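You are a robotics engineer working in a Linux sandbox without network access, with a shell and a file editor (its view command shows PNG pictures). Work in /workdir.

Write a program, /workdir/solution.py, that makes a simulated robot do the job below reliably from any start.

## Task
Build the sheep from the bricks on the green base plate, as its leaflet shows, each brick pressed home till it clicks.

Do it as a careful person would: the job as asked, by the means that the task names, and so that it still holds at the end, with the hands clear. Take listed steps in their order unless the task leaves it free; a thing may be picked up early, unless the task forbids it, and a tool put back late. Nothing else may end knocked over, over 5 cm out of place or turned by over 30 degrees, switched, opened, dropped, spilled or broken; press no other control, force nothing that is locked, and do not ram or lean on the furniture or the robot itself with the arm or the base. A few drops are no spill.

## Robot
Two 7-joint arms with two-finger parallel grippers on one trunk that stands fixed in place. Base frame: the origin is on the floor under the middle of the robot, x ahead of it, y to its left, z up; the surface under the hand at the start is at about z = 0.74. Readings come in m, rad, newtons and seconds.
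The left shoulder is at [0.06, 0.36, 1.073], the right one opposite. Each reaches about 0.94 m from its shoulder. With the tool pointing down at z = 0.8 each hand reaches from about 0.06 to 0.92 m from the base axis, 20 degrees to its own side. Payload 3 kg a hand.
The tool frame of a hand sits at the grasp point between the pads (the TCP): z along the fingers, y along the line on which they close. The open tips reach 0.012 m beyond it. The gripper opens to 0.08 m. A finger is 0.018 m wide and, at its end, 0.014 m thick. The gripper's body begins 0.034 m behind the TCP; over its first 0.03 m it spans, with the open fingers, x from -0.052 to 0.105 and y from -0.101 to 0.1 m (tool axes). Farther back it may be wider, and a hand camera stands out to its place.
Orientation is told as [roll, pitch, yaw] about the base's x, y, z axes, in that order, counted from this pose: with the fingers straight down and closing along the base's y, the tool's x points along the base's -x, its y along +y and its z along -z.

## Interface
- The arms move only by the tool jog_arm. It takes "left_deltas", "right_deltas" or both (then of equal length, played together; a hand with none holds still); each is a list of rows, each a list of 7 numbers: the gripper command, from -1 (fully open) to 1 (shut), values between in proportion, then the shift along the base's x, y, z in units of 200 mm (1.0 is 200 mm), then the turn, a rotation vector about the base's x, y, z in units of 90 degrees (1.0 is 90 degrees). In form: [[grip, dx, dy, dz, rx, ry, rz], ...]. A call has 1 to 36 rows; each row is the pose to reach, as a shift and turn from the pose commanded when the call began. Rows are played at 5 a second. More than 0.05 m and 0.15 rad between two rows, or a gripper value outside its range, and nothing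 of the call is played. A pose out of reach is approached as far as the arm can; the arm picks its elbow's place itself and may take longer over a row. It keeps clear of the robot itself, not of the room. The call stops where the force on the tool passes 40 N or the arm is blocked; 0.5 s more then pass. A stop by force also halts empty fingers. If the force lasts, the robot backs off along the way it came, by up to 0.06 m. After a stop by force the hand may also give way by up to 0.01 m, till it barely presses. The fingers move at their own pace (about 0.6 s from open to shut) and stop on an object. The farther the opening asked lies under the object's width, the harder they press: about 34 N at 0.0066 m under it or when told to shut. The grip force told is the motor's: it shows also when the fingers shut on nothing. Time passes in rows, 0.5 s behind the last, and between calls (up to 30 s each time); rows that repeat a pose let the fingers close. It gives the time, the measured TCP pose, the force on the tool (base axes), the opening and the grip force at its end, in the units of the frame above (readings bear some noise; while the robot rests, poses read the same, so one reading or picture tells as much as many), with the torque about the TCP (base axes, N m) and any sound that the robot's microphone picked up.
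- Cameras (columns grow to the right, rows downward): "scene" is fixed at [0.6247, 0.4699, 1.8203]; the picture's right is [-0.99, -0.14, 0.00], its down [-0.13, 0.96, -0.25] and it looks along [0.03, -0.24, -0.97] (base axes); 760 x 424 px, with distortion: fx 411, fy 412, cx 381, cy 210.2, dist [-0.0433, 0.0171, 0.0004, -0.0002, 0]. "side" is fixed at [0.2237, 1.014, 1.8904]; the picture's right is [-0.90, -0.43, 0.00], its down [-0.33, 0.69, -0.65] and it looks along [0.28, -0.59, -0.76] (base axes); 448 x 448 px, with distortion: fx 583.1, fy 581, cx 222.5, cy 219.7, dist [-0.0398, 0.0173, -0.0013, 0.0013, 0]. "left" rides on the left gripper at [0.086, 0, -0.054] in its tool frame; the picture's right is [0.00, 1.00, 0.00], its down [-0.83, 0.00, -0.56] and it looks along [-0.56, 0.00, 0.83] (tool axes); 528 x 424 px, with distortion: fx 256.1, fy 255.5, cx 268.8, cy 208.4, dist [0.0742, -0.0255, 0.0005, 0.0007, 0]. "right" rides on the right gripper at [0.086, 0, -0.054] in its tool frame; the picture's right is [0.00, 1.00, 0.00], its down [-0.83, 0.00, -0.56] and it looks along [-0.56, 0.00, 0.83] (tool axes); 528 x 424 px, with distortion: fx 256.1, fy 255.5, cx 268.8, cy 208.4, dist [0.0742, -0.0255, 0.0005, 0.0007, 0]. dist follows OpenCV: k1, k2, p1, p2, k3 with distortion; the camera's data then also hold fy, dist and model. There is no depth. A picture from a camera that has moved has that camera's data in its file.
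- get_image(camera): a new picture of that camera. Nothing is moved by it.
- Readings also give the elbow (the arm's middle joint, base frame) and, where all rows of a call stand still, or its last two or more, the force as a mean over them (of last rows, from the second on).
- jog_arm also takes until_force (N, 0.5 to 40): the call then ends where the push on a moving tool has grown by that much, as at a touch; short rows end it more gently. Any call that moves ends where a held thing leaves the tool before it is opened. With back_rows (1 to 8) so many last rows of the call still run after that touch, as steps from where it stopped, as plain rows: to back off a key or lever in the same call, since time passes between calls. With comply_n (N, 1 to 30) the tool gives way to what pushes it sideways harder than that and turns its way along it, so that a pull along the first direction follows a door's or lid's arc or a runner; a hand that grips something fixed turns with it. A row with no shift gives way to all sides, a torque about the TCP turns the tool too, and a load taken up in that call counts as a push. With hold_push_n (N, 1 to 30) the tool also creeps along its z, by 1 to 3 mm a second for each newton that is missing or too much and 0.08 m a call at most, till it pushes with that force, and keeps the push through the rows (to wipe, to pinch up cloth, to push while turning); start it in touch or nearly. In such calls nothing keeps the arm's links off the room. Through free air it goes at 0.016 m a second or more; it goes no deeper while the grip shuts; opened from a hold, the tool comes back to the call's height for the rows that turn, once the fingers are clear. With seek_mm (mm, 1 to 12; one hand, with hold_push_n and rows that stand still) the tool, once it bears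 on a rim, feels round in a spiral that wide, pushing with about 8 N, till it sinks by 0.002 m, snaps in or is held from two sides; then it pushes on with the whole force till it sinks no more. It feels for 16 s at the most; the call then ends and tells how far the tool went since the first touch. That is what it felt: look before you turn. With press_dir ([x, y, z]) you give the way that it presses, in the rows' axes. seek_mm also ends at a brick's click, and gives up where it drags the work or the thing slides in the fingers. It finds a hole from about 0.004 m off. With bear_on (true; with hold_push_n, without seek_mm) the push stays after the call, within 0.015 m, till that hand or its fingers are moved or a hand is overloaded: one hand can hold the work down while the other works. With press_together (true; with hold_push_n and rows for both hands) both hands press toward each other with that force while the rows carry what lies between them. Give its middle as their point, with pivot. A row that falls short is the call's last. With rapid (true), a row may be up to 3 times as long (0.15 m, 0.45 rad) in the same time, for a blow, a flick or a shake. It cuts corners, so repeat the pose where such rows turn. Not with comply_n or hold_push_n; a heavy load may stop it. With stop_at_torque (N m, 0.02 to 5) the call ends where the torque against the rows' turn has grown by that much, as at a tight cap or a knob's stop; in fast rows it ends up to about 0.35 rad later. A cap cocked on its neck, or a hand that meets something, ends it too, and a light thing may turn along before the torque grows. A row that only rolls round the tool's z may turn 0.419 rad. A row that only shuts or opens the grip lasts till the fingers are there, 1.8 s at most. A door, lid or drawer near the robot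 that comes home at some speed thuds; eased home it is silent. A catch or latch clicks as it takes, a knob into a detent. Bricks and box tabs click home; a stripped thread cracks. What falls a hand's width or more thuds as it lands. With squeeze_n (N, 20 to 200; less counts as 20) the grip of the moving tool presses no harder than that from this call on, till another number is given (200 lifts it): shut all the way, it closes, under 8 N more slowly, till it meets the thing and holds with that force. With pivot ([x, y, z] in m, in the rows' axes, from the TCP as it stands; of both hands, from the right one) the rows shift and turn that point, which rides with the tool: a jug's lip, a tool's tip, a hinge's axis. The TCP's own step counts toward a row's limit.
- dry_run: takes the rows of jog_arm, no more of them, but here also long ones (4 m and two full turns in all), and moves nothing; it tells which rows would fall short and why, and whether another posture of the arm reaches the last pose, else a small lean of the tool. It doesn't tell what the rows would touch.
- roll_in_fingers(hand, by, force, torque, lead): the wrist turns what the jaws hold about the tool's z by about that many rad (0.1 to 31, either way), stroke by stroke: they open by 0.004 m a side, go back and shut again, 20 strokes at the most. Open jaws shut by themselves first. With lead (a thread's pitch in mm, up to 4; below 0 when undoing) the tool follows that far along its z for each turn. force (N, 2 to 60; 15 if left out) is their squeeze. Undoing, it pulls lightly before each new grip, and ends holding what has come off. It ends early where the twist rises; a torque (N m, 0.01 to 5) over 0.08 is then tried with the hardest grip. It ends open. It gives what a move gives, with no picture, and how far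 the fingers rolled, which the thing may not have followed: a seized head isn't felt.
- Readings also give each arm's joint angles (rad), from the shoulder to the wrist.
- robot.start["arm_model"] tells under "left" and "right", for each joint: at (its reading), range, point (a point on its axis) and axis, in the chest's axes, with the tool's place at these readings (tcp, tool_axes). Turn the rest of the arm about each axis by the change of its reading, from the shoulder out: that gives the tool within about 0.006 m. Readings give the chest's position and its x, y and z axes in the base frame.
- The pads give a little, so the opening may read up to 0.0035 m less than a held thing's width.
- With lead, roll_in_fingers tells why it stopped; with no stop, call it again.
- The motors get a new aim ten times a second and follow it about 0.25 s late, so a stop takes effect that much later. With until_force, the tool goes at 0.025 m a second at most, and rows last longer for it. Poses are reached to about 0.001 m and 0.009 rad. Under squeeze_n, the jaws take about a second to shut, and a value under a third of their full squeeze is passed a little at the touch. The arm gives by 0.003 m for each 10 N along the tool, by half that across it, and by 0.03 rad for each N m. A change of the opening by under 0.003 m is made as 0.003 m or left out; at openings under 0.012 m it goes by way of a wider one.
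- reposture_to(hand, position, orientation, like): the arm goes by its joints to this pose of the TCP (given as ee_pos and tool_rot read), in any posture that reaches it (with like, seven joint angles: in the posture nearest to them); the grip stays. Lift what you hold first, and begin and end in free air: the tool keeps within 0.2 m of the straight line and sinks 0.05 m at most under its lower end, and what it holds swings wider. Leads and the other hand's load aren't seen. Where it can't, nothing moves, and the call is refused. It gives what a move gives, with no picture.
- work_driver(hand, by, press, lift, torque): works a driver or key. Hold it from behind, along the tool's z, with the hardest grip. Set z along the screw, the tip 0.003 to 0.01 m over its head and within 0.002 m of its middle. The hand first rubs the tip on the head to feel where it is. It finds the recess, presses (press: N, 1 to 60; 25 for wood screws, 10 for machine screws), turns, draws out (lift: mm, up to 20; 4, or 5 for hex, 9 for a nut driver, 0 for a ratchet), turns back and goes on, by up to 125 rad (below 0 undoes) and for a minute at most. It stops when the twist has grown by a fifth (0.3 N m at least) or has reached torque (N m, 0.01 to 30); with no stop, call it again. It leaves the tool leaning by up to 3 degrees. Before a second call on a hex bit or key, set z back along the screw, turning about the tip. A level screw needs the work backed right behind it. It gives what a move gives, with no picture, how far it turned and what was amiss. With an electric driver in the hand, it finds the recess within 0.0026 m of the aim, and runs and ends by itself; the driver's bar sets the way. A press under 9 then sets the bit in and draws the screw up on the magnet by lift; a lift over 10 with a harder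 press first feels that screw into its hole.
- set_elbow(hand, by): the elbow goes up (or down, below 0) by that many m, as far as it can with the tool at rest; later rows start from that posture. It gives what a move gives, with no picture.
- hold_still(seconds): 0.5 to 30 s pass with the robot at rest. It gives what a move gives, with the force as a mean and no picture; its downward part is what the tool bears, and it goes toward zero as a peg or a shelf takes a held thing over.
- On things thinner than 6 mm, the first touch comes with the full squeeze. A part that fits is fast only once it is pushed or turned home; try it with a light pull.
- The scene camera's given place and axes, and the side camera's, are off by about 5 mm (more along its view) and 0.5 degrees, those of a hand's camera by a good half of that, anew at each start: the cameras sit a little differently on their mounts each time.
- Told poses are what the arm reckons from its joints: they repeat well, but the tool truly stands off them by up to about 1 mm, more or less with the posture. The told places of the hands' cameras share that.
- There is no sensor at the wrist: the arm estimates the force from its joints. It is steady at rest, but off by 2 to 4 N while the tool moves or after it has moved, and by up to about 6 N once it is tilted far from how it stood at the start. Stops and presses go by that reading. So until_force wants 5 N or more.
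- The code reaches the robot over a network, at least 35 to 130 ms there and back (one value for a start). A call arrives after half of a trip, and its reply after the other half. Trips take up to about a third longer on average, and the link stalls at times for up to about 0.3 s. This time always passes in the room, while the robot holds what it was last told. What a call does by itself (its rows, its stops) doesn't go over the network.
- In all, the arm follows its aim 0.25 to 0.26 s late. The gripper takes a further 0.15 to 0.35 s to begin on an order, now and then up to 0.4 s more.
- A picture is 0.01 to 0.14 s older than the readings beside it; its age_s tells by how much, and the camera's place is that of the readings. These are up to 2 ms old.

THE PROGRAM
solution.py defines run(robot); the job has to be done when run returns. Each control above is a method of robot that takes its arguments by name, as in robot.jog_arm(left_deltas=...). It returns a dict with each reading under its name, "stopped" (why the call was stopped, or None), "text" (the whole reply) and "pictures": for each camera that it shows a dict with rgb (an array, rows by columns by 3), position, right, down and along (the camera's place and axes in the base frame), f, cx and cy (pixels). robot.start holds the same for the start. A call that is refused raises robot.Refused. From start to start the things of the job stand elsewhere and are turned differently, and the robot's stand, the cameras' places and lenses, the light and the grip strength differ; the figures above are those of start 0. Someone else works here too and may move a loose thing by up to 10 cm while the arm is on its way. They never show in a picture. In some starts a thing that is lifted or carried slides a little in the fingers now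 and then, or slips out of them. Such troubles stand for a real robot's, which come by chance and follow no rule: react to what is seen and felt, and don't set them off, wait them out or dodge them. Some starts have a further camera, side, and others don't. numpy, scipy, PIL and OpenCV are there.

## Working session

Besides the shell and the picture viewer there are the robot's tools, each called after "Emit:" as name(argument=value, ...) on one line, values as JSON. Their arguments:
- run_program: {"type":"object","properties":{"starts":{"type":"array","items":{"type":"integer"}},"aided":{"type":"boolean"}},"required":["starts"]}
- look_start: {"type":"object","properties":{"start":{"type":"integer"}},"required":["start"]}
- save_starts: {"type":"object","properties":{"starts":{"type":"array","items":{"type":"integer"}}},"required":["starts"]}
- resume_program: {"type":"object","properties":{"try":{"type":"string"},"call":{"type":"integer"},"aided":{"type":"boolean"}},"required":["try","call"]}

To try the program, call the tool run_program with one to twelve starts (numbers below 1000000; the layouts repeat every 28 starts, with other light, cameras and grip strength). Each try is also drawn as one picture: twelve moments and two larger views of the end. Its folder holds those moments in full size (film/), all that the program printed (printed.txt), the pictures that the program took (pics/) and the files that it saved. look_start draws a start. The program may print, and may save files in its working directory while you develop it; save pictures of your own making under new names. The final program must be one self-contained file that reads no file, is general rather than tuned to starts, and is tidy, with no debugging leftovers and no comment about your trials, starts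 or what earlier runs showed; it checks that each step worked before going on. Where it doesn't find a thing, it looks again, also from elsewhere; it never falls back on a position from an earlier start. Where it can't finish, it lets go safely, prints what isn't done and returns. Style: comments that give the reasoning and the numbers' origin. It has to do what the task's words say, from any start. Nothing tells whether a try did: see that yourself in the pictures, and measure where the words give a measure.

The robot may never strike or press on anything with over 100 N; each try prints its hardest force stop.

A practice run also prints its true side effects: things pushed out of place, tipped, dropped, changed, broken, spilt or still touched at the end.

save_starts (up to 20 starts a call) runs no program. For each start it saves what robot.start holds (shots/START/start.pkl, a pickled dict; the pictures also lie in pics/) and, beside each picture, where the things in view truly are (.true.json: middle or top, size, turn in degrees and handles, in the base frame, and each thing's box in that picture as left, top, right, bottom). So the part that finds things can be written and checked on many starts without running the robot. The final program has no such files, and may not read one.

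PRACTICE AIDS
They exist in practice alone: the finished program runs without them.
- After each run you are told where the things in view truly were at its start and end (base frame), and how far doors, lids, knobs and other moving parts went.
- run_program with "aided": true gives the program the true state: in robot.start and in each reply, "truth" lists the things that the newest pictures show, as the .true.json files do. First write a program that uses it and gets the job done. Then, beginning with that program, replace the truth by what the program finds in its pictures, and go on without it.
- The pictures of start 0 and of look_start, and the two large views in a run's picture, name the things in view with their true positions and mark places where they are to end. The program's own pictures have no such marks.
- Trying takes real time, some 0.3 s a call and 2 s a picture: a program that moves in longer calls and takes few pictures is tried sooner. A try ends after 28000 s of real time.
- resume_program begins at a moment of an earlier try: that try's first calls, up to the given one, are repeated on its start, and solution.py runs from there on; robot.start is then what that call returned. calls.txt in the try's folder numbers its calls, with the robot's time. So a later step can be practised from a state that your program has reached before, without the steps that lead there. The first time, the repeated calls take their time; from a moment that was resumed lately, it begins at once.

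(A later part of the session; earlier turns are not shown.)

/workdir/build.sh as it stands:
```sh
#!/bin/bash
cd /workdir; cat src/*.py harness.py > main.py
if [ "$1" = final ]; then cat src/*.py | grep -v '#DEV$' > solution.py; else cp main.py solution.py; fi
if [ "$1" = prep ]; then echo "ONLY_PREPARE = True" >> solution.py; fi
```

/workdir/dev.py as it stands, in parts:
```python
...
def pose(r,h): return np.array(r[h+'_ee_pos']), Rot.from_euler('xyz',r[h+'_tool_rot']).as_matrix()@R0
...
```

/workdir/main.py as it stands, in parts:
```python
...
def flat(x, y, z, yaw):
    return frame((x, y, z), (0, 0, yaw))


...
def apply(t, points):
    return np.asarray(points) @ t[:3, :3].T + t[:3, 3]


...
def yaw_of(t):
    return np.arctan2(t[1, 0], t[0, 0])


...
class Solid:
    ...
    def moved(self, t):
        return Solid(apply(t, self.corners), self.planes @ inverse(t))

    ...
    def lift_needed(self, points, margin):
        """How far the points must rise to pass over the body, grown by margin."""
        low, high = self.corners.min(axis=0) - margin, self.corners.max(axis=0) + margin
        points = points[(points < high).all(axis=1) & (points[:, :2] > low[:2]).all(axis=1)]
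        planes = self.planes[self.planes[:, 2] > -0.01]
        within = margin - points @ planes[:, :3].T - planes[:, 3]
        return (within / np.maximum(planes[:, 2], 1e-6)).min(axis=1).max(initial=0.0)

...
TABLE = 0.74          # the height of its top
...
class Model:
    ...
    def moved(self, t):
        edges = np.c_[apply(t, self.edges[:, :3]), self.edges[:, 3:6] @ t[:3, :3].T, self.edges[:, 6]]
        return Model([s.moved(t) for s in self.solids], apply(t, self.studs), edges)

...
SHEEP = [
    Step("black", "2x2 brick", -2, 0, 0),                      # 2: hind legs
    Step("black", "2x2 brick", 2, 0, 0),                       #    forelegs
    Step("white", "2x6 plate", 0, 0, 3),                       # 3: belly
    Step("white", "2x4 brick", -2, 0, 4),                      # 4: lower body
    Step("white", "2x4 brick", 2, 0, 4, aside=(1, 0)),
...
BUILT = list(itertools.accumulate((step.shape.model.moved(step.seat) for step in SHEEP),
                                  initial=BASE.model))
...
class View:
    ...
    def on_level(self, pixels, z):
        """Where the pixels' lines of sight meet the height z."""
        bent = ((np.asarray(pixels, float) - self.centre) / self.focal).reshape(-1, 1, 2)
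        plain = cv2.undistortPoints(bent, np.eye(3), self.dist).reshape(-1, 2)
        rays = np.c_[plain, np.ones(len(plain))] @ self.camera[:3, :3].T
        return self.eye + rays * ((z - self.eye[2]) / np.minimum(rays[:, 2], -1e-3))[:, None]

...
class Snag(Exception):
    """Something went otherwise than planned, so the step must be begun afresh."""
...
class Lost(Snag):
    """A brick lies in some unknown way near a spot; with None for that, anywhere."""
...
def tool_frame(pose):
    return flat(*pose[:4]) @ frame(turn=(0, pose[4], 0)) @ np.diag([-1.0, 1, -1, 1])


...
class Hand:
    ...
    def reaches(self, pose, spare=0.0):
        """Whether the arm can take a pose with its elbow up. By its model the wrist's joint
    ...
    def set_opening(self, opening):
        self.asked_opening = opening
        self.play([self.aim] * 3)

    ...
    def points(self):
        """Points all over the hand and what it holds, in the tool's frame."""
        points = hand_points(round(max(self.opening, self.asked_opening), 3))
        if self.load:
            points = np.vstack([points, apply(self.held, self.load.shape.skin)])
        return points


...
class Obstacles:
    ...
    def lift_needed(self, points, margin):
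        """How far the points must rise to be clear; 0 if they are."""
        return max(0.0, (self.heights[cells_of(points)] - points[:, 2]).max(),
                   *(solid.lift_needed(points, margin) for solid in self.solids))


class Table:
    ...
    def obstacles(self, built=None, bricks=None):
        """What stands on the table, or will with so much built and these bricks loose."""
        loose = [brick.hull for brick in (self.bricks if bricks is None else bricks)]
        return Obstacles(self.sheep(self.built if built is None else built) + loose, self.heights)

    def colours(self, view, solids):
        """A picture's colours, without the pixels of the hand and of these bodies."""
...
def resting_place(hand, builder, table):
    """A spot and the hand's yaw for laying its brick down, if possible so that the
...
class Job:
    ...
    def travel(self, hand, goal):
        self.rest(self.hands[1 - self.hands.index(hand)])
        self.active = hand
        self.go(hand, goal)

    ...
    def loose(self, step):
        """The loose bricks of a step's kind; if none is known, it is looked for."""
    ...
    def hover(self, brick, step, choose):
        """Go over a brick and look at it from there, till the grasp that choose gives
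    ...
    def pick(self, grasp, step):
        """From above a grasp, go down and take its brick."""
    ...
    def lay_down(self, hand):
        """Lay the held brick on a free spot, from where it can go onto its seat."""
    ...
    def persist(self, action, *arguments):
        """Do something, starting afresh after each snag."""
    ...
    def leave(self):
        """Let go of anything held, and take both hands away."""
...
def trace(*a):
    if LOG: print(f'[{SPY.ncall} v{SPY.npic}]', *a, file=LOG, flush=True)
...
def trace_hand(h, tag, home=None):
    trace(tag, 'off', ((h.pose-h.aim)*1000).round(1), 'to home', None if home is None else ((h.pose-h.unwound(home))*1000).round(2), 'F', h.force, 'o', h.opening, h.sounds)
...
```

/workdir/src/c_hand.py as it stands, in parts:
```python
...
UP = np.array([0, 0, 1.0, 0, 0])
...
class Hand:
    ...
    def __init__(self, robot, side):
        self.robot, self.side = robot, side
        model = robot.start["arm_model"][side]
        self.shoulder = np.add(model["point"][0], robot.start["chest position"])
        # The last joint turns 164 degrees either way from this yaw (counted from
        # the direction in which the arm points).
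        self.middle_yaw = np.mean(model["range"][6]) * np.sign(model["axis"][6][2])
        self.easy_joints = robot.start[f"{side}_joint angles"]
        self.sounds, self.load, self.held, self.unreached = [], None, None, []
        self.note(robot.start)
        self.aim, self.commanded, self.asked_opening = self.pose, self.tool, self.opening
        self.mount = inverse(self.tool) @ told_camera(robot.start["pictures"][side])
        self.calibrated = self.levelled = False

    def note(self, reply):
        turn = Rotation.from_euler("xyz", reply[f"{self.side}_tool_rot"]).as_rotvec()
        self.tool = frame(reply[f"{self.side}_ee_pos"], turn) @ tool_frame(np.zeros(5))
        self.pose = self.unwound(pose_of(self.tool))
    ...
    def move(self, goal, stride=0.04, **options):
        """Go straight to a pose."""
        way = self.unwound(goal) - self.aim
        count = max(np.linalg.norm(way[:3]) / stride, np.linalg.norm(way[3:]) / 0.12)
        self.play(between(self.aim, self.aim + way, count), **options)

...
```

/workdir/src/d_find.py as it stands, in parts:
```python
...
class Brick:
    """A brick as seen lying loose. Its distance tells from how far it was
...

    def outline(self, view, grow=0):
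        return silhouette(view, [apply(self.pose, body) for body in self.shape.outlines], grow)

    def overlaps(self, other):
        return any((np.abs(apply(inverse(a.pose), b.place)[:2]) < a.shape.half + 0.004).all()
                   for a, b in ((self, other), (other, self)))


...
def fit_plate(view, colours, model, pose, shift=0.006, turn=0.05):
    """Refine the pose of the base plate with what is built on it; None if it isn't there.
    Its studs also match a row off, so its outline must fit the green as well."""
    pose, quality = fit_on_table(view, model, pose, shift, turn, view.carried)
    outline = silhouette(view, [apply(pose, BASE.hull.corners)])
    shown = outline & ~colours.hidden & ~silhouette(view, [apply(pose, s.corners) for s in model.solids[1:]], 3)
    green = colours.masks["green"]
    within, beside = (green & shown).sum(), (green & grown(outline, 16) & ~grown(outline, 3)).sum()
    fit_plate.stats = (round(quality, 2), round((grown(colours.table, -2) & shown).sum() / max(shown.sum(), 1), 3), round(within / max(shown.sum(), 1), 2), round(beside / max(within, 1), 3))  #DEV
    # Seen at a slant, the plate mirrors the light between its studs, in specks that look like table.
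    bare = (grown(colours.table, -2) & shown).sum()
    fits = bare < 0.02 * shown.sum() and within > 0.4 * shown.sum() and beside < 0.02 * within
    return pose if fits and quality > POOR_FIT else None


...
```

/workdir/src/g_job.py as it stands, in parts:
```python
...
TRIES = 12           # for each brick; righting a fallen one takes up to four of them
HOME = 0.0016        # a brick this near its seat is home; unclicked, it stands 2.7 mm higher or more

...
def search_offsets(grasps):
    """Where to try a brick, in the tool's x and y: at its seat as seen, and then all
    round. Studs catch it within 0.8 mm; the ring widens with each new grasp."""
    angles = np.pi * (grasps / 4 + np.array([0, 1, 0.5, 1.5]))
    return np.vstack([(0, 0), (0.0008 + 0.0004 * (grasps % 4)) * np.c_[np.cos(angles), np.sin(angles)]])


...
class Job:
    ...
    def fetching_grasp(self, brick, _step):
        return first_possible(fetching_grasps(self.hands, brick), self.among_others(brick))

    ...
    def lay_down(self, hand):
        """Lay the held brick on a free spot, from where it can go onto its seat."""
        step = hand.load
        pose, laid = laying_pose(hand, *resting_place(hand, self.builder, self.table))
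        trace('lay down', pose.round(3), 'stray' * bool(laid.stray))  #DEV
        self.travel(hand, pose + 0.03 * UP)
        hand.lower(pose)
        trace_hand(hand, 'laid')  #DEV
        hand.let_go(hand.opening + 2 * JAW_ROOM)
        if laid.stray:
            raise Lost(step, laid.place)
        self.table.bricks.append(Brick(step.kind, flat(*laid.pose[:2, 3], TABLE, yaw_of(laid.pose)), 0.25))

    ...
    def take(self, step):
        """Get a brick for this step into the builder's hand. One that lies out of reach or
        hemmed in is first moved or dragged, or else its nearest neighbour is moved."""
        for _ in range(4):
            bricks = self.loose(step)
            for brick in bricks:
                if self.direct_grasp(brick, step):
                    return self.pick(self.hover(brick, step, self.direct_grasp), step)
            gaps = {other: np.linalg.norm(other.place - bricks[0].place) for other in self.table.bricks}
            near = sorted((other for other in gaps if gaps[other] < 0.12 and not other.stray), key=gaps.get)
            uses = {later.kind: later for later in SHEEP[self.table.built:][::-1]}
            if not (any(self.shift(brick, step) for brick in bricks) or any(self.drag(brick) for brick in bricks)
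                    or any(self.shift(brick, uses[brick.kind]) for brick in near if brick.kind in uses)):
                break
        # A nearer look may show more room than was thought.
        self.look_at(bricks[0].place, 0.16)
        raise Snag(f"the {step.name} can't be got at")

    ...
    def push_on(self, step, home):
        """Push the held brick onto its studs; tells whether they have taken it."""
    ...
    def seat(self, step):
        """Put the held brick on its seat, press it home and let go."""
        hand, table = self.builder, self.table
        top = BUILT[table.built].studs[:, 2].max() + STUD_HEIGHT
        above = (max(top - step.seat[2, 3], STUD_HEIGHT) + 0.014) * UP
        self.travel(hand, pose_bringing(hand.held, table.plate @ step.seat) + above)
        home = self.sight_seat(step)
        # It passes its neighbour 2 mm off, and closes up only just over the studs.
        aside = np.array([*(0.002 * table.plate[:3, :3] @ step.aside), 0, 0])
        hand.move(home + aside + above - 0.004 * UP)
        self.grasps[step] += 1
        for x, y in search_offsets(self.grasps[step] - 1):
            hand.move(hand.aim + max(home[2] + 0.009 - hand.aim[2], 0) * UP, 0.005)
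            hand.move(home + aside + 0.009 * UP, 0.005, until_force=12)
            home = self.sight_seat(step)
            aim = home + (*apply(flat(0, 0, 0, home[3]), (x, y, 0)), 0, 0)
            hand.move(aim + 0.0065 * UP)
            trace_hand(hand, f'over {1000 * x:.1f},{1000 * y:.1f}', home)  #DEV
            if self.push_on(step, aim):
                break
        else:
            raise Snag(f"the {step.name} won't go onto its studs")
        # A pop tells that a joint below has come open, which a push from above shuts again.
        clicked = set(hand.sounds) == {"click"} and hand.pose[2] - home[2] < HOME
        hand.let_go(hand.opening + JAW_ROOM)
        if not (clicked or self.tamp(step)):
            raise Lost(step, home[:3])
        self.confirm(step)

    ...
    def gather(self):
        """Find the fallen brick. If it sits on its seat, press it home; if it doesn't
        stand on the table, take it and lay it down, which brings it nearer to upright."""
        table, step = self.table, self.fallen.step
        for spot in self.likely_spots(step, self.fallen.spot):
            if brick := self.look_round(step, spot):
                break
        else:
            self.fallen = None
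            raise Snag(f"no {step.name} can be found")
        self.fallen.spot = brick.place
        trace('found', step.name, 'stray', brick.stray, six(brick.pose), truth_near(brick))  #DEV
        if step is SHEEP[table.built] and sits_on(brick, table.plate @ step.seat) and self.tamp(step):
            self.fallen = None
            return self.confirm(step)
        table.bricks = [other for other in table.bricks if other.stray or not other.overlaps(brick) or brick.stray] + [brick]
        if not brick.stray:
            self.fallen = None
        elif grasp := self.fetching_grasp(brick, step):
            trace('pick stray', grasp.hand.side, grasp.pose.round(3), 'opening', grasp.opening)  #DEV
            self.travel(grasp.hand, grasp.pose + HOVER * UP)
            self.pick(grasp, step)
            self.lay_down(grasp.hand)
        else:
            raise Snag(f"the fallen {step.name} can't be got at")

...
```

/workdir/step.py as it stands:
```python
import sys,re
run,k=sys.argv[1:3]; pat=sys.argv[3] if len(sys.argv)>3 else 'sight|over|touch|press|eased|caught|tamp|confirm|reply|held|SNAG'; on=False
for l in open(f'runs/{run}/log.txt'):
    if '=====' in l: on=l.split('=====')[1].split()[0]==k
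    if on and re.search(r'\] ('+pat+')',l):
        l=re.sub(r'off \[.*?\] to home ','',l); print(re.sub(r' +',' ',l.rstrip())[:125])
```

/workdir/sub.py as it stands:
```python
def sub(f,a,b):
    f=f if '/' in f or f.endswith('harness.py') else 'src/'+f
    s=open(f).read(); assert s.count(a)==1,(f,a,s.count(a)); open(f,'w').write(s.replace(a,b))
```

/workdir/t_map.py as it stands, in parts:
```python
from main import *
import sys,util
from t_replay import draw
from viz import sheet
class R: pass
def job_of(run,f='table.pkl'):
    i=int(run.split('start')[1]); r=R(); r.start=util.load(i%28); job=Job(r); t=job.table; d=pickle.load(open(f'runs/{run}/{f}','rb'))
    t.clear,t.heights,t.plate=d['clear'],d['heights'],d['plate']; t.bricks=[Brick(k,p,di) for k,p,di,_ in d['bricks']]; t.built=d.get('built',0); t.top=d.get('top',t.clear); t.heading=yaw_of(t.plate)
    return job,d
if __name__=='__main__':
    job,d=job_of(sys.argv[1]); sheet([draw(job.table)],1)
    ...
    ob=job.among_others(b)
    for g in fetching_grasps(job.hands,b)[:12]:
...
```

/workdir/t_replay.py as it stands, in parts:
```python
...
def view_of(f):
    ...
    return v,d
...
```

```bash
cd /workdir && grep -E "v79\]|v83\]" runs/026_start2/log.txt | head; cat t_col2.py; python t_col2.py 026_start2/v079; python step.py 026_start36 12 | cut -c1-170 | head -70
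```

```text
[435 v79] held 0.56 slid 0.57 0.1 swivel 0.57 0.70 0.00 -0.70 | 0 0 0
[435 v79] plate 0.38 0.049 0.71 0.0
[435 v79] SNAG the base plate isn't where it was
[463 v83] held 0.53 slid 0.58 0.7 swivel 0.59 0.70 -0.00 -1.40 | 0 0 0
[463 v83] plate 0.39 0.049 0.71 0.0
[463 v83] SNAG the base plate isn't where it was
from t_map import *
from t_replay import view_of
from viz import sheet
ims=[]
for a in sys.argv[1:]:
    run,n=a.split('/'); job,_=job_of(run); v,d=view_of(f'runs/{run}/v{int(n):03d}.pkl'); t=job.table; t.plate,t.built=d['plate'],d['built']; t.bricks=[]
    if d['load'] is not None: v.carried=[SHEEP[d['load']].shape.hull.moved(v.tool@d['held'])]
    c=t.colours(v,[]); im=v.image.clip(0,255).astype(np.uint8); m=np.zeros_like(im)+90
    for k,col in dict(green=(0,200,0),white=(255,255,255),black=(0,0,0),red=(255,0,0),yellow=(255,255,0)).items(): m[c.masks[k]]=col
    m[c.table]=(100,150,255); m[c.hidden]=(150,0,150); ims+=[im[::-1,::-1],m[::-1,::-1]]
sheet(ims,2)
[411 v74] held 0.62 slid 0.62 -0.2 swivel 0.55 1.40 0.00 -1.40 | -0 -30 0
[411 v74] sight -0.40 0.78 24.00 | -0 2 4 TRUE [-2. 2. 24.] tilt 0
[415 v75] held 0.51 slid 0.51 0.1 swivel 0.43 1.40 0.00 -1.40 | -0 -30 0
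[415 v75] sight 1.65 0.42 8.80 | -0 2 3 TRUE [1. 1. 9.] tilt 0
[416 v75] over 0.0,0.0 [-0.13 -0.37 6.3 3.37 2. ] F [-3.7 -1.5 2.3] o 0.031 ['click']
[417 v75] touch [ 0.37 -0.37 6. 2.38 7. ] F [-6.6 -1.5 11.5] o 0.031 []
[418 v75] press [ 0.27 -0.37 5.8 2.42 14. ] F [-5.7 -1.3 17.4] o 0.031 []
[419 v75] press [ 0.07 -0.57 5.4 2.43 21. ] F [-4.1 -1.1 22.5] o 0.031 []
[420 v75] press [-0.63 -0.57 4.2 3.46 23. ] F [-1.3 -0.9 24.4] o 0.031 []
[421 v75] press [-0.63 -0.57 4.2 2.43 21. ] F [-4.7 -1. 27.9] o 0.031 []
[422 v75] eased [-0.63 -1.17 4.5 4.43 21. ] F [-2.8 0.4 4.8] o 0.031 []
[426 v77] caught -0.03 TRUE [3. 3. 6.] tilt 5
[429 v78] held 0.38 slid 0.41 1.9 swivel 0.47 0.70 0.00 -1.40 | 0 60 0
[429 v78] sight 2.15 0.90 8.50 | -0 0 2 TRUE [1. 2. 9.] tilt 3
[430 v78] over 0.8,0.0 [-0.56 -0.38 6.4 1.95 2. ] F [-3.5 0.2 0.8] o 0.031 []
[431 v78] touch [ 0.43 -0.39 4.5 3.96 5. ] F [-5.2 0.8 7.7] o 0.031 []
[432 v78] press [ 0.23 -0.39 4.3 3.98 12. ] F [-5. 0.6 13.4] o 0.031 []
[433 v78] press [ 0.13 -0.39 4.1 2.99 19. ] F [-3.3 0.7 19.1] o 0.031 []
[434 v78] press [ 0.03 -0.29 4. 3. 21. ] F [-2.7 -0.4 23.4] o 0.031 []
[435 v78] press [ 0.03 -0.29 4. 2. 21. ] F [-3.5 -0.6 25.7] o 0.031 []
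[436 v78] eased [ 0.03 -0.59 4. 1.99 19. ] F [-3.9 0.3 4.4] o 0.031 []
[440 v80] caught 0.05 TRUE [5. 2. 6.] tilt 5
[443 v81] held 0.39 slid 0.42 1.9 swivel 0.5 0.70 0.00 -1.40 | 0 60 -0
[443 v81] sight 2.87 0.92 8.50 | -5 -0 2 TRUE [2. 2. 9.] tilt 3
[444 v81] over -0.8,0.0 [ 0.91 -0.48 6.3 2.09 0. ] F [-3.2 -1.1 1.2] o 0.031 []
[445 v81] touch [ 0.42 -0.36 4.8 2.11 5. ] F [-5.2 -1.4 8.2] o 0.031 []
[446 v81] press [ 0.32 -0.26 4.6 2.12 10. ] F [-5. -1.3 14.1] o 0.031 []
[447 v81] press [ 0.12 -0.36 4.5 1.14 17. ] F [-3.8 -1.2 19.8] o 0.031 []
[448 v81] press [ 0.02 -0.46 4.4 3.15 19. ] F [-3.3 -0.1 23.8] o 0.031 []
[449 v81] press [ 0.02 -0.36 4.3 2.18 21. ] F [-1.7 -1.3 25.6] o 0.031 []
[450 v81] eased [ 0.12 -1.26 4.3 4.15 19. ] F [-2.9 -0.9 3.1] o 0.031 []
[454 v83] caught -0.03 TRUE [2. 2. 6.] tilt 5
[457 v84] held 0.35 slid 0.41 1.9 swivel 0.46 0.70 0.00 -1.40 | -0 60 -0
[457 v84] sight 2.25 0.39 10.30 | 0 -2 2 TRUE [2. 0. 9.] tilt 3
[458 v84] over 0.0,0.8 [ 0.04 -1.66 6.3 2.16 0. ] F [-1.1 -1.4 2.8] o 0.031 []
[459 v84] touch [ 0.46 -0.87 6.1 2.17 5. ] F [-4.8 -1.3 13.1] o 0.031 []
[460 v84] press [ 0.36 -0.77 5.9 2.18 14. ] F [-1.9 -2.8 18.3] o 0.031 []
[461 v84] press [ 0.26 -0.87 5.8 2.22 16. ] F [-1.7 -1.7 22.6] o 0.031 []
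[462 v84] press [ 0.06 -1.17 6.1 2.23 19. ] F [-0.1 -1.4 28.4] o 0.031 []
[463 v84] eased [-0.04 -1.87 6.2 2.21 18. ] F [-2.6 -1.6 6.4] o 0.031 []
[467 v86] caught 0.03 TRUE [3. 4. 5.] tilt 5
[470 v87] held 0.39 slid 0.39 0.1 swivel 0.38 0.70 0.00 0.00 | 0 30 -0
[470 v87] sight 3.48 0.33 8.40 | 0 -3 0 TRUE [2. 0. 7.] tilt 3
[471 v87] over -0.0,-0.8 [ 0.36 0.38 6.5 2.27 -3. ] F [-4.1 -0.9 4.5] o 0.031 []
[472 v87] touch [ 0.64 -0.51 6.6 0.29 5. ] F [-7.2 -0.1 14.3] o 0.031 []
[473 v87] press [ 0.54 -0.51 6.4 0.3 14. ] F [-5.2 -1.1 18.8] o 0.031 []
[474 v87] press [ 0.44 -0.51 6.3 0.33 17. ] F [-5.1 0.3 23. ] o 0.031 []
[475 v87] press [ 0.34 -0.61 6.2 0.35 19. ] F [-3.7 0.4 29.2] o 0.031 []
[476 v87] eased [ 0.94 -1.51 6.1 0.35 19. ] F [-3.5 0.6 5. ] o 0.031 []
[480 v89] caught -0.04 TRUE [2. 2. 6.] tilt 5
[480 v89] SNAG the black slope won't go onto its studs
[498 v91] held 0.58 slid 0.57 0.4 swivel 0.57 0.70 0.00 -0.70 | 0 0 0
[498 v91] sight -0.57 0.77 24.40 | -3 2 1 TRUE [-1. 2. 24.] tilt 0
[502 v92] held 0.52 slid 0.51 0.4 swivel 0.45 0.00 0.00 -0.70 | 0 -30 0
[502 v92] sight 2.05 0.59 8.90 | -3 4 0 TRUE [3. 1. 9.] tilt 0
[503 v92] over 0.0,0.0 [ 0.31 -0.63 6.2 0.17 4. ] F [-0.2 -0.8 3.2] o 0.0308 []
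[504 v92] touch [ 0.31 -0.63 3.4 0.17 4. ] F [-0.8 0.1 7.9] o 0.0308 []
[505 v92] press [ 0.01 -0.63 2.9 1.18 7. ] F [ 1.3 0. 11.2] o 0.0308 []
[506 v92] reply None click
[506 v92] press [ 0.01 -0.43 0. 1.18 7. ] F [ 0.2 -0.1 12.1] o 0.0308 ['click']
[507 v92] eased [ 0.21 -0.43 0.1 1.18 6. ] F [-0.9 -0.3 5.5] o 0.0308 ['click']
[510 v93] confirm 0.07 TRUE [-0. 1. 0.] tilt 0Traceback (most recent call last):
  File "/workdir/t_col2.py", line 6, in <module>
    run,n=a.split('/'); job,_=job_of(run); v,d=view_of(f'runs/{run}/v{int(n):03d}.pkl'); t=job.table; t.plate,t.built=d['plate'],d['built']; t.bricks=[]
                                                                      ~~~^^^
ValueError: invalid literal for int() with base 10: 'v079'
```

View /workdir/pics/a.png

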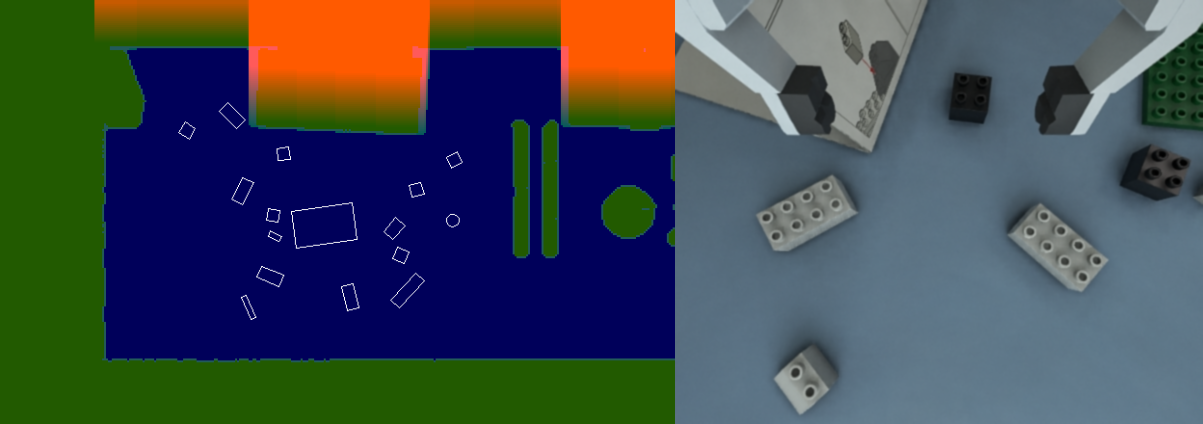

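```bash
cd /workdir && python t_col2.py 026_start2/79 026_start36/75; python step.py 026_start36 13 | cut -c1-170 | grep -v " press " | head -70
```

```text
[521 v95] held 0.72 slid 0.71 0.4 swivel 0.74 4.20 0.00 -3.50 | 0 -60 -0
[521 v95] sight 0.22 0.13 30.31 | -3 0 -2 TRUE [ 1. 1. 31.] tilt 0
[525 v96] held 0.73 slid 0.73 0.4 swivel 0.7 1.40 0.00 -1.40 | 0 0 0
[525 v96] sight 0.69 2.68 8.81 | -3 0 -2 TRUE [2. 4. 9.] tilt 0
[526 v96] over 0.0,0.0 [ 0.21 -0.27 6. -2.25 -3. ] F [-1.2 -1.6 1.4] o 0.0312 ['click']
[527 v96] touch [ 0.31 -0.17 3.8 -2.25 -3. ] F [-2.5 -2.3 5.2] o 0.0312 []
[531 v96] eased [ 0.21 -0.27 3.9 -2.24 2. ] F [-1.6 -2.1 3.9] o 0.0312 []
[535 v98] caught -0.01 TRUE [2. 6. 6.] tilt 0
[538 v99] held 0.74 slid 0.75 0.4 swivel 0.72 1.40 0.00 -1.40 | 0 0 0
[538 v99] sight 0.68 2.28 8.39 | 3 3 -2 TRUE [2. 3. 9.] tilt 0
[539 v99] over 0.8,0.0 [-1.1 -0.45 6.1 -2.05 3. ] F [-2.4 -0.6 0. ] o 0.0312 []
[540 v99] touch [-0.1 -0.46 4.1 -0.04 4. ] F [-4.1 -1.5 4.7] o 0.0312 []
[545 v99] eased [-0. -0.86 4. 2.98 14. ] F [-3. -1.2 3. ] o 0.0312 []
[549 v101] caught -0.03 TRUE [3. 5. 5.] tilt 1
[552 v102] held 0.73 slid 0.74 0.4 swivel 0.71 1.40 0.00 -1.40 | 0 0 0
[552 v102] sight 1.12 2.24 8.40 | 2 2 2 TRUE [2. 3. 9.] tilt 0
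[553 v102] over -0.8,0.0 [ 1.02 -0.65 6.4 2.22 -0. ] F [ 0.9 -2. 1.5] o 0.0312 []
[554 v102] touch [ 0.22 -0.54 3.9 2.23 2. ] F [-1.9 -2. 5.9] o 0.0312 []
[558 v102] eased [-0.18 -1.14 4.1 2.25 5. ] F [ 0. -1.2 4.3] o 0.0312 []
[562 v104] caught -0.03 TRUE [3. 6. 5.] tilt 0
[565 v105] held 0.75 slid 0.75 0.4 swivel 0.72 1.40 -0.00 -1.40 | 0 0 0
[565 v105] sight 0.84 2.49 8.29 | 5 3 2 TRUE [2. 4. 9.] tilt 0
[566 v105] over 0.0,0.8 [-0.15 -1.32 6.1 2.33 5. ] F [-0.6 -2. 1.9] o 0.0312 []
[567 v105] touch [ 0.26 -0.63 4. 2.33 5. ] F [-2.4 -1.8 6.6] o 0.0312 []
[571 v105] eased [ 0.36 -1.93 4.1 2.34 5. ] F [-0.9 -1.4 4.9] o 0.0312 []
[575 v107] caught 0.07 TRUE [4. 5. 6.] tilt 0
[578 v108] held 0.73 slid 0.74 0.4 swivel 0.71 1.40 0.00 -1.40 | 0 0 0
[578 v108] sight 0.57 2.50 8.71 | -2 -2 2 TRUE [2. 3. 9.] tilt 0
[579 v108] over -0.0,-0.8 [ 0.33 0.72 6.1 2.14 -2. ] F [-2.4 -0.5 2.6] o 0.0312 []
[580 v108] touch [ 0.32 -0.18 4. 2.13 -2. ] F [-3.7 0.3 7.5] o 0.0312 []
[584 v108] eased [-0.08 -0.88 4. 2.14 2. ] F [-3. 1.1 5.2] o 0.0312 []
[588 v110] caught 0.02 TRUE [2. 5. 6.] tilt 0
[588 v110] SNAG the white 1x2 brick won't go onto its studs
[593 v110] reply stopped in row 2 (left hand): the held thing left the tool; the commanded pose is now the measured one None
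[593 v110] SNAG the white 1x2 brick has gone astray
[623 v118] SNAG the white 1x2 brick can't be got at
[633 v121] SNAG the white 1x2 brick can't be got at
[643 v124] SNAG the white 1x2 brick can't be got at
[654 v127] SNAG the white 1x2 brick can't be got at
[665 v130] SNAG the white 1x2 brick can't be got at
[676 v133] SNAG the white 1x2 brick can't be got at
[686 v136] SNAG the white 1x2 brick can't be got at
[694 v139] SNAG the white 1x2 brick can't be got at
[702 v142] SNAG the white 1x2 brick can't be got at
[710 v145] SNAG the white 1x2 brick can't be got at
```

View /workdir/pics/a.png

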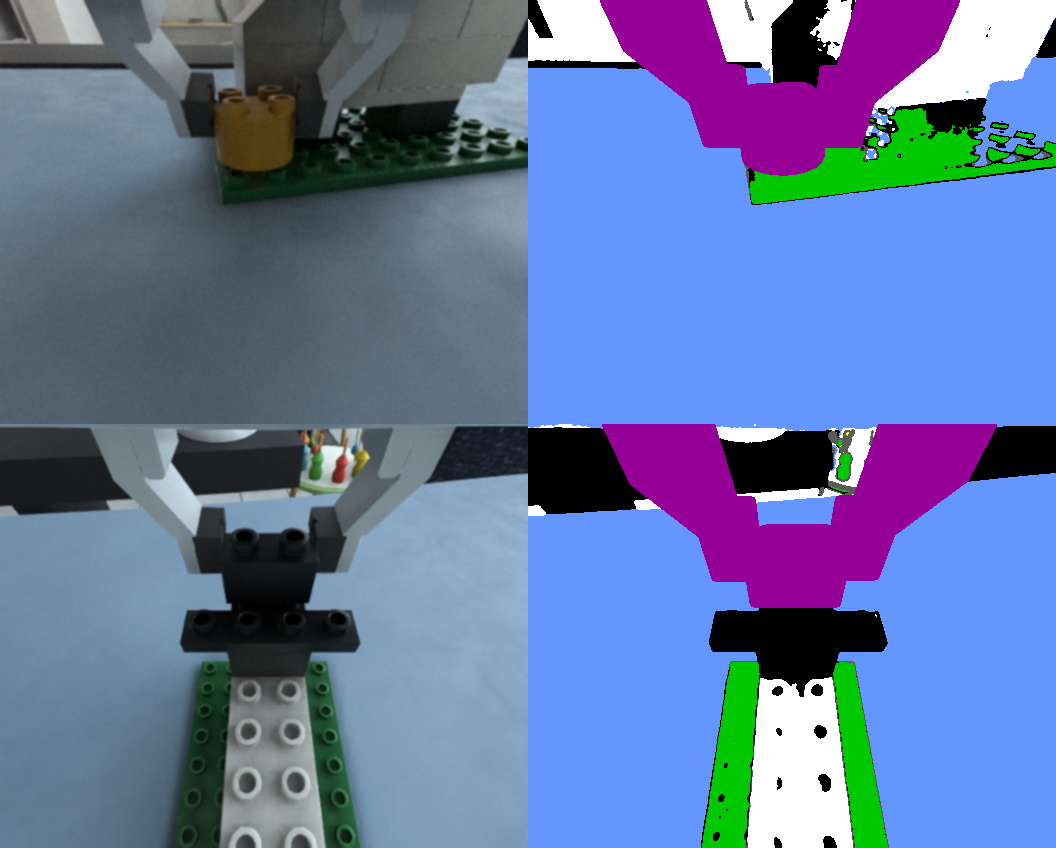

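```bash
cd /workdir && cat > t_miss.py <<'E'
import sys,glob,re
import numpy as np
R=[]
for d in sys.argv[1:]:
  for f in sorted(glob.glob(f'runs/{d}*/log.txt')):
    run=f.split('/')[1]; step=None; seq=[]
    def flush():
        if len(seq)>1: print(run,step,' | '.join(seq))
    held=None
    for l in open(f):
        l=re.sub(r'^\[.*?\] ','',l)
        if l.startswith('====='):
            s=int(l.split()[1])
            if s!=step: flush(); seq=[]; step=s
        if l.startswith('held'):
            p=l.split(); held=(float(p[1]),float(p[3]),float(p[6]),float(p[-2]))
        if l.startswith('over'): seq.append(l.split()[1]+' r%.2f/%d'%(max(held[:2])/held[2],held[3]))
        if l.startswith('touch') and seq: seq[-1]+=' h'+re.search(r'to home \[(.*?)\]',l).group(1).split()[2]
        if l.startswith('caught') and seq: seq[-1]+=' c'+l.split()[1]
        if l.startswith('reply') and 'click' in l and seq: seq[-1]+=' OK'; R.append((round(max(held[:2])/held[2],2),step,held[3]))
    flush()
R.sort(); print(len(R),R[:25])
E
python t_miss.py 025 026
```

```text
025_start15 6 0.0,0.0 r1.04/30 h4.3 c-0.01 | 0.8,0.0 r0.97/-30 h3.5 OK
025_start15 7 0.0,0.0 r1.10/-30 h4.1 c-0.1 | 0.8,0.0 r1.08/-30 h3.5 OK
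025_start15 8 0.0,0.0 r0.97/30 h4.2 c-0.02 | 0.8,0.0 r0.97/30 h3. OK
025_start15 10 0.0,0.0 r1.17/60 h4.2 c-0.01 | 0.8,0.0 r1.00/0 h3. OK
025_start44 3 0.0,0.0 r1.00/0 h4.2 c-0.02 | 0.8,0.0 r1.00/0 h3.2 OK
025_start44 8 0.0,0.0 r1.04/30 h4.1 c-0.01 | 0.8,0.0 r1.03/30 h3.2 OK
025_start44 13 0.0,0.0 r1.14/60 h3.8 c0.0 | 0.8,0.0 r1.13/60 h2.7 OK
025_start47 13 0.0,0.0 r0.95/-60 h4.2 c0.03 | 0.8,0.0 r0.92/-60 h3.1 OK
025_start50 3 0.0,0.0 r1.01/0 h5.2 c0.02 | 0.8,0.0 r1.01/30 h5.1 c-0.05 | -0.8,0.0 r1.01/30 h4.2 OK
026_start36 5 0.0,0.0 r0.98/-30 h4.2 c0.04 | 0.8,0.0 r0.96/-30 h3.2 OK
026_start36 11 0.0,0.0 r1.10/0 h4.1 c-0.06 | 0.8,0.0 r1.12/0 h2.6 OK
026_start36 12 0.0,0.0 r1.19/-30 h6. c-0.03 | 0.8,0.0 r0.87/60 h4.5 c0.05 | -0.8,0.0 r0.84/60 h4.8 c-0.03 | 0.0,0.8 r0.89/60 h6.1 c0.03 | -0.0,-0.8 r1.03/30 h6.6 c-0.04 | 0.0,0.0 r1.16/-30 h3.4 OK
026_start36 13 0.0,0.0 r1.04/0 h3.8 c-0.01 | 0.8,0.0 r1.04/0 h4.1 c-0.03 | -0.8,0.0 r1.04/0 h3.9 c-0.03 | 0.0,0.8 r1.04/0 h4. c0.07 | -0.0,-0.8 r1.04/0 h4. c0.02
026_start39 11 0.0,0.0 r1.29/0 h3.9 c0.07 | 0.8,0.0 r1.03/0 h3. OK
026_start40 1 0.0,0.0 r1.02/0 h4.2 c0.02 | 0.8,0.0 r1.08/60 h3.9 OK
026_start40 13 0.0,0.0 r0.99/-30 h4.3 c0.0 | 0.8,0.0 r0.95/-30 h4.3 c0.02 | -0.8,0.0 r0.91/-30 h2.8 OK
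288 [(0.81, 5, 90.0), (0.83, 5, 60.0), (0.87, 8, 30.0), (0.91, 13, -30.0), (0.92, 13, -60.0), (0.93, 8, 60.0), (0.93, 12, -90.0), (0.93, 12, -60.0), (0.93, 14, -60.0), (0.94, 4, 30.0), (0.94, 8, 30.0), (0.94, 8, 30.0), (0.94, 14, -60.0), (0.96, 5, -30.0), (0.96, 8, 30.0), (0.96, 13, -30.0), (0.97, 2, 30.0), (0.97, 5, 60.0), (0.97, 6, -30.0), (0.97, 8, 30.0), (0.97, 14, -60.0), (0.97, 14, 0.0), (0.97, 14, 0.0), (0.98, 0, 30.0), (0.98, 4, 30.0)]
```

```bash
cd /workdir && cat > e1.py <<'E'
from sub import sub
sub('d_find.py','''    green = colours.masks["green"]
    within,''','''    # Seen flatter than about 25 degrees, the plate mirrors the light and looks like table.
    pixels = np.argwhere(shown)
    if len(pixels):
        way = view.on_level(pixels[:, ::-1], TABLE) - view.eye
        shown[tuple(pixels.T)] = -way[:, 2] > 0.4 * np.linalg.norm(way, axis=1)
    green = colours.masks["green"]
    within,''')
sub('d_find.py','''    # Seen at a slant, the plate mirrors the light between its studs, in specks that look like table.
''','')
sub('g_job.py','''        table.bricks = [other for other in table.bricks if other.stray or not other.overlaps(brick) or brick.stray] + [brick]
        if not brick.stray:
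            self.fallen = None
        elif grasp := self.fetching_grasp(brick, step):''','''        if not brick.stray:
            table.bricks = [other for other in table.bricks if not other.overlaps(brick)] + [brick.stood_up()]
            self.fallen = None
            return
        table.bricks.append(brick)
        if grasp := self.fetching_grasp(brick, step):''')
sub('g_job.py','''        self.table.bricks.append(Brick(step.kind, flat(*laid.pose[:2, 3], TABLE, yaw_of(laid.pose)), 0.25))''','''        self.table.bricks.append(laid.stood_up())''')
sub('d_find.py','''    def outline(self, view, grow=0):''','''    def stood_up(self):
        """The same brick, taken to stand flat on the table."""
        return Brick(self.kind, flat(*self.pose[:2, 3], TABLE, yaw_of(self.pose)), 0.25)

    def outline(self, view, grow=0):''')
sub('g_job.py','''        # It passes its neighbour 2 mm off, and closes up only just over the studs.
        aside = np.array([*(0.002 * table.plate[:3, :3] @ step.aside), 0, 0])''','''        # It passes its neighbour 2 mm off, and closes up only just over the studs. Where it
        # meets a wall there, it goes 0.5 mm too far, so that the wall lines the two up.
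        aside = np.array([*(0.002 * table.plate[:3, :3] @ step.aside), 0, 0])
        snug = -aside / 4 * (step.shape.form != "round")''')
sub('g_job.py','''        for x, y in search_offsets(self.grasps[step] - 1):''','''        for offset in search_offsets(self.grasps[step] - 1):''')
sub('g_job.py','''            aim = home + (*apply(flat(0, 0, 0, home[3]), (x, y, 0)), 0, 0)
            hand.move(aim + 0.0065 * UP)
            trace_hand(hand, f'over {1000 * x:.1f},{1000 * y:.1f}', home)  #DEV
            if self.push_on(step, aim):
                break''','''            aim = home + snug + (*apply(flat(0, 0, 0, home[3]), (*(hand.bias + offset), 0)), 0, 0)
            if aside.any():
                hand.move(aim + aside + OVER_STUDS * UP)
            hand.move(aim + OVER_STUDS * UP)
            trace_hand(hand, f'over {1000 * offset[0]:.1f},{1000 * offset[1]:.1f}', home)  #DEV
            if self.push_on(step, aim):
                # What the camera misjudged here, it is likely to misjudge again.
                hand.bias = np.clip(hand.bias + 0.5 * offset, -0.001, 0.001)
                break''')
sub('g_job.py','''HOME = 0.0016 ''','''OVER_STUDS = 0.0054  # this far over its seat, a brick clears the studs but not a plate beside it
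HOME = 0.0016 ''')
sub('c_hand.py','''        self.calibrated = self.levelled = False
''','''        self.calibrated = self.levelled = False
        # How far seats lie off where they are seen, ahead and to the left. The rounded
        # rims of the studs make them seem a little nearer than they are.
        self.bias = np.array([0.0002, 0])
''')
sub('g_job.py','''        # A nearer look may show more room than was thought.
''','''        # A fresh look may show it lying otherwise, or more room than was thought.
        bricks[0].distance = np.inf
''')
E
python e1.py && ./build.sh && cat > t_pl.py <<'E'
from t_map import *
from t_replay import view_of
for a in sys.argv[1:]:
    run,n=a.split('/'); job,_=job_of(run); v,d=view_of(f'runs/{run}/v{int(n):03d}.pkl'); t=job.table; t.plate,t.built=d['plate'],d['built']; t.bricks=[]
    if d['load'] is not None: v.carried=[SHEEP[d['load']].shape.hull.moved(v.tool@d['held'])]
    c=t.colours(v,[])
    for sh in ((0,0),(16,0),(-16,0),(0,16),(0,-16)):
        r=fit_plate(v,c,BUILT[t.built],t.plate@flat(sh[0]/1000,sh[1]/1000,0,0)); print(a,sh,r is not None,[float(x) for x in fit_plate.stats])
E
python t_pl.py 026_start2/79 026_start36/75 026_start36/74 025_start39/80 2>&1 | tail -24
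```

```text
026_start2/79 (0, 0) True [0.38, 0.0, 0.92, 0.0]
026_start2/79 (16, 0) False [0.33, 0.0, 0.94, 0.09]
026_start2/79 (-16, 0) False [0.34, 0.225, 0.7, 0.017]
026_start2/79 (0, 16) False [0.2, 0.0, 0.92, 2.247]
026_start2/79 (0, -16) False [0.17, 0.586, 0.35, 0.001]
026_start36/75 (0, 0) True [0.48, 0.0, 0.96, 0.0]
026_start36/75 (16, 0) True [0.34, 0.015, 0.87, 0.0]
026_start36/75 (-16, 0) False [0.35, 0.0, 0.97, 0.072]
026_start36/75 (0, 16) False [0.15, 0.201, 0.34, 0.53]
026_start36/75 (0, -16) False [0.15, 0.228, 0.32, 0.584]
026_start36/74 (0, 0) True [0.49, 0.0, 0.96, 0.0]
026_start36/74 (16, 0) True [0.35, 0.0, 0.87, 0.0]
026_start36/74 (-16, 0) False [0.35, 0.0, 0.96, 0.075]
026_start36/74 (0, 16) False [0.2, 0.315, 0.08, 2.595]
026_start36/74 (0, -16) False [0.17, 0.223, 0.34, 0.531]
025_start39/80 (0, 0) True [0.49, 0.0, 0.93, 0.0]
025_start39/80 (16, 0) False [0.39, 0.0, 0.95, 0.086]
025_start39/80 (-16, 0) False [0.37, 0.245, 0.7, 0.006]
025_start39/80 (0, 16) False [0.23, 0.0, 0.98, 1.709]
025_start39/80 (0, -16) False [0.22, 0.502, 0.43, 0.0]
```

```bash
cd /workdir && cat > e1.py <<'E'
from sub import sub
sub('c_hand.py','''        # How far seats lie off where they are seen, ahead and to the left. The rounded
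        # rims of the studs make them seem a little nearer than they are.
        self.bias = np.array([0.0002, 0])
''','''        self.bias = np.zeros(2)  # how far seats prove to lie off where they are seen: ahead, left
''')
E
python e1.py && cat > exp4.py <<'E'

# injected drops from a half-built state
def drops(robot):
    job=Job(robot); t=job.table; 
    job.persist(job.prepare); rng=np.random.default_rng(int(t.plate[0,3]*100)+SEED)
    for step in SHEEP[:rng.choice(BUILTS)]: job.persist(job.add,step)
    kinds=[s for s in SHEEP[t.built:]]; rng.shuffle(kinds)
    for n,step in enumerate((kinds*8)[:DROPS]):
        mode=MODES[n%len(MODES)]
        trace('##### drop',n,step.name,mode,'built',t.built)
        def drop():
            b=job.loose(step)[0]
            if not job.fetching_grasp(b,step): return
            job.pick(job.hover(b,step,job.fetching_grasp),step); h=job.active
            if h is not job.builder: job.lay_down(h); raise Snag('again')
            for _ in range(200):
                if mode=='table':
                    spot,yaw=resting_place(h,job.builder,t); z=rng.uniform(0.07,0.14); pose=np.array([*spot[:2],TABLE+z,rng.uniform(-3,3),rng.uniform(0.7,1.3)])
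                elif mode=='brick':
                    o=t.bricks[rng.integers(len(t.bricks))]; pose=np.array([*(o.place[:2]+rng.normal(0,.015,2)),TABLE+0.075,rng.uniform(-3,3),0])
                else:
                    p=apply(t.plate,(rng.uniform(-.07,.07),rng.uniform(-.03,.03),0)); top=BUILT[t.built].studs[:,2].max()
                    pose=np.array([*p[:2],TABLE+top+0.04,yaw_of(t.plate)+np.pi*rng.integers(2)+rng.normal(0,.4),0])
                if h.reaches(pose,0.02) and h.reaches(pose+0.05*UP,0.02) and not t.obstacles().lift_needed(apply(tool_frame(pose),h.points()),0.005): break
            job.travel(h,pose); h.load=None; h.set_opening(0.08); h.move(h.aim+0.03*UP)
            job.fallen=Lost(step,pose[:3])
        try:
            job.persist(drop)
            def after():
                if job.fallen: raise Snag('begin')
            job.persist(after); trace('##### OK')
        except Snag as e: trace('##### FAILED',e); job.fallen=None; break
    job.leave()
_run=drops

SEED=0; BUILTS=[1,2,3,5,8,11]; DROPS=8; MODES=['sheep','table','sheep','brick']
E
./build.sh && cat main.py exp4.py > solution.py
```

```text
(no output)
```

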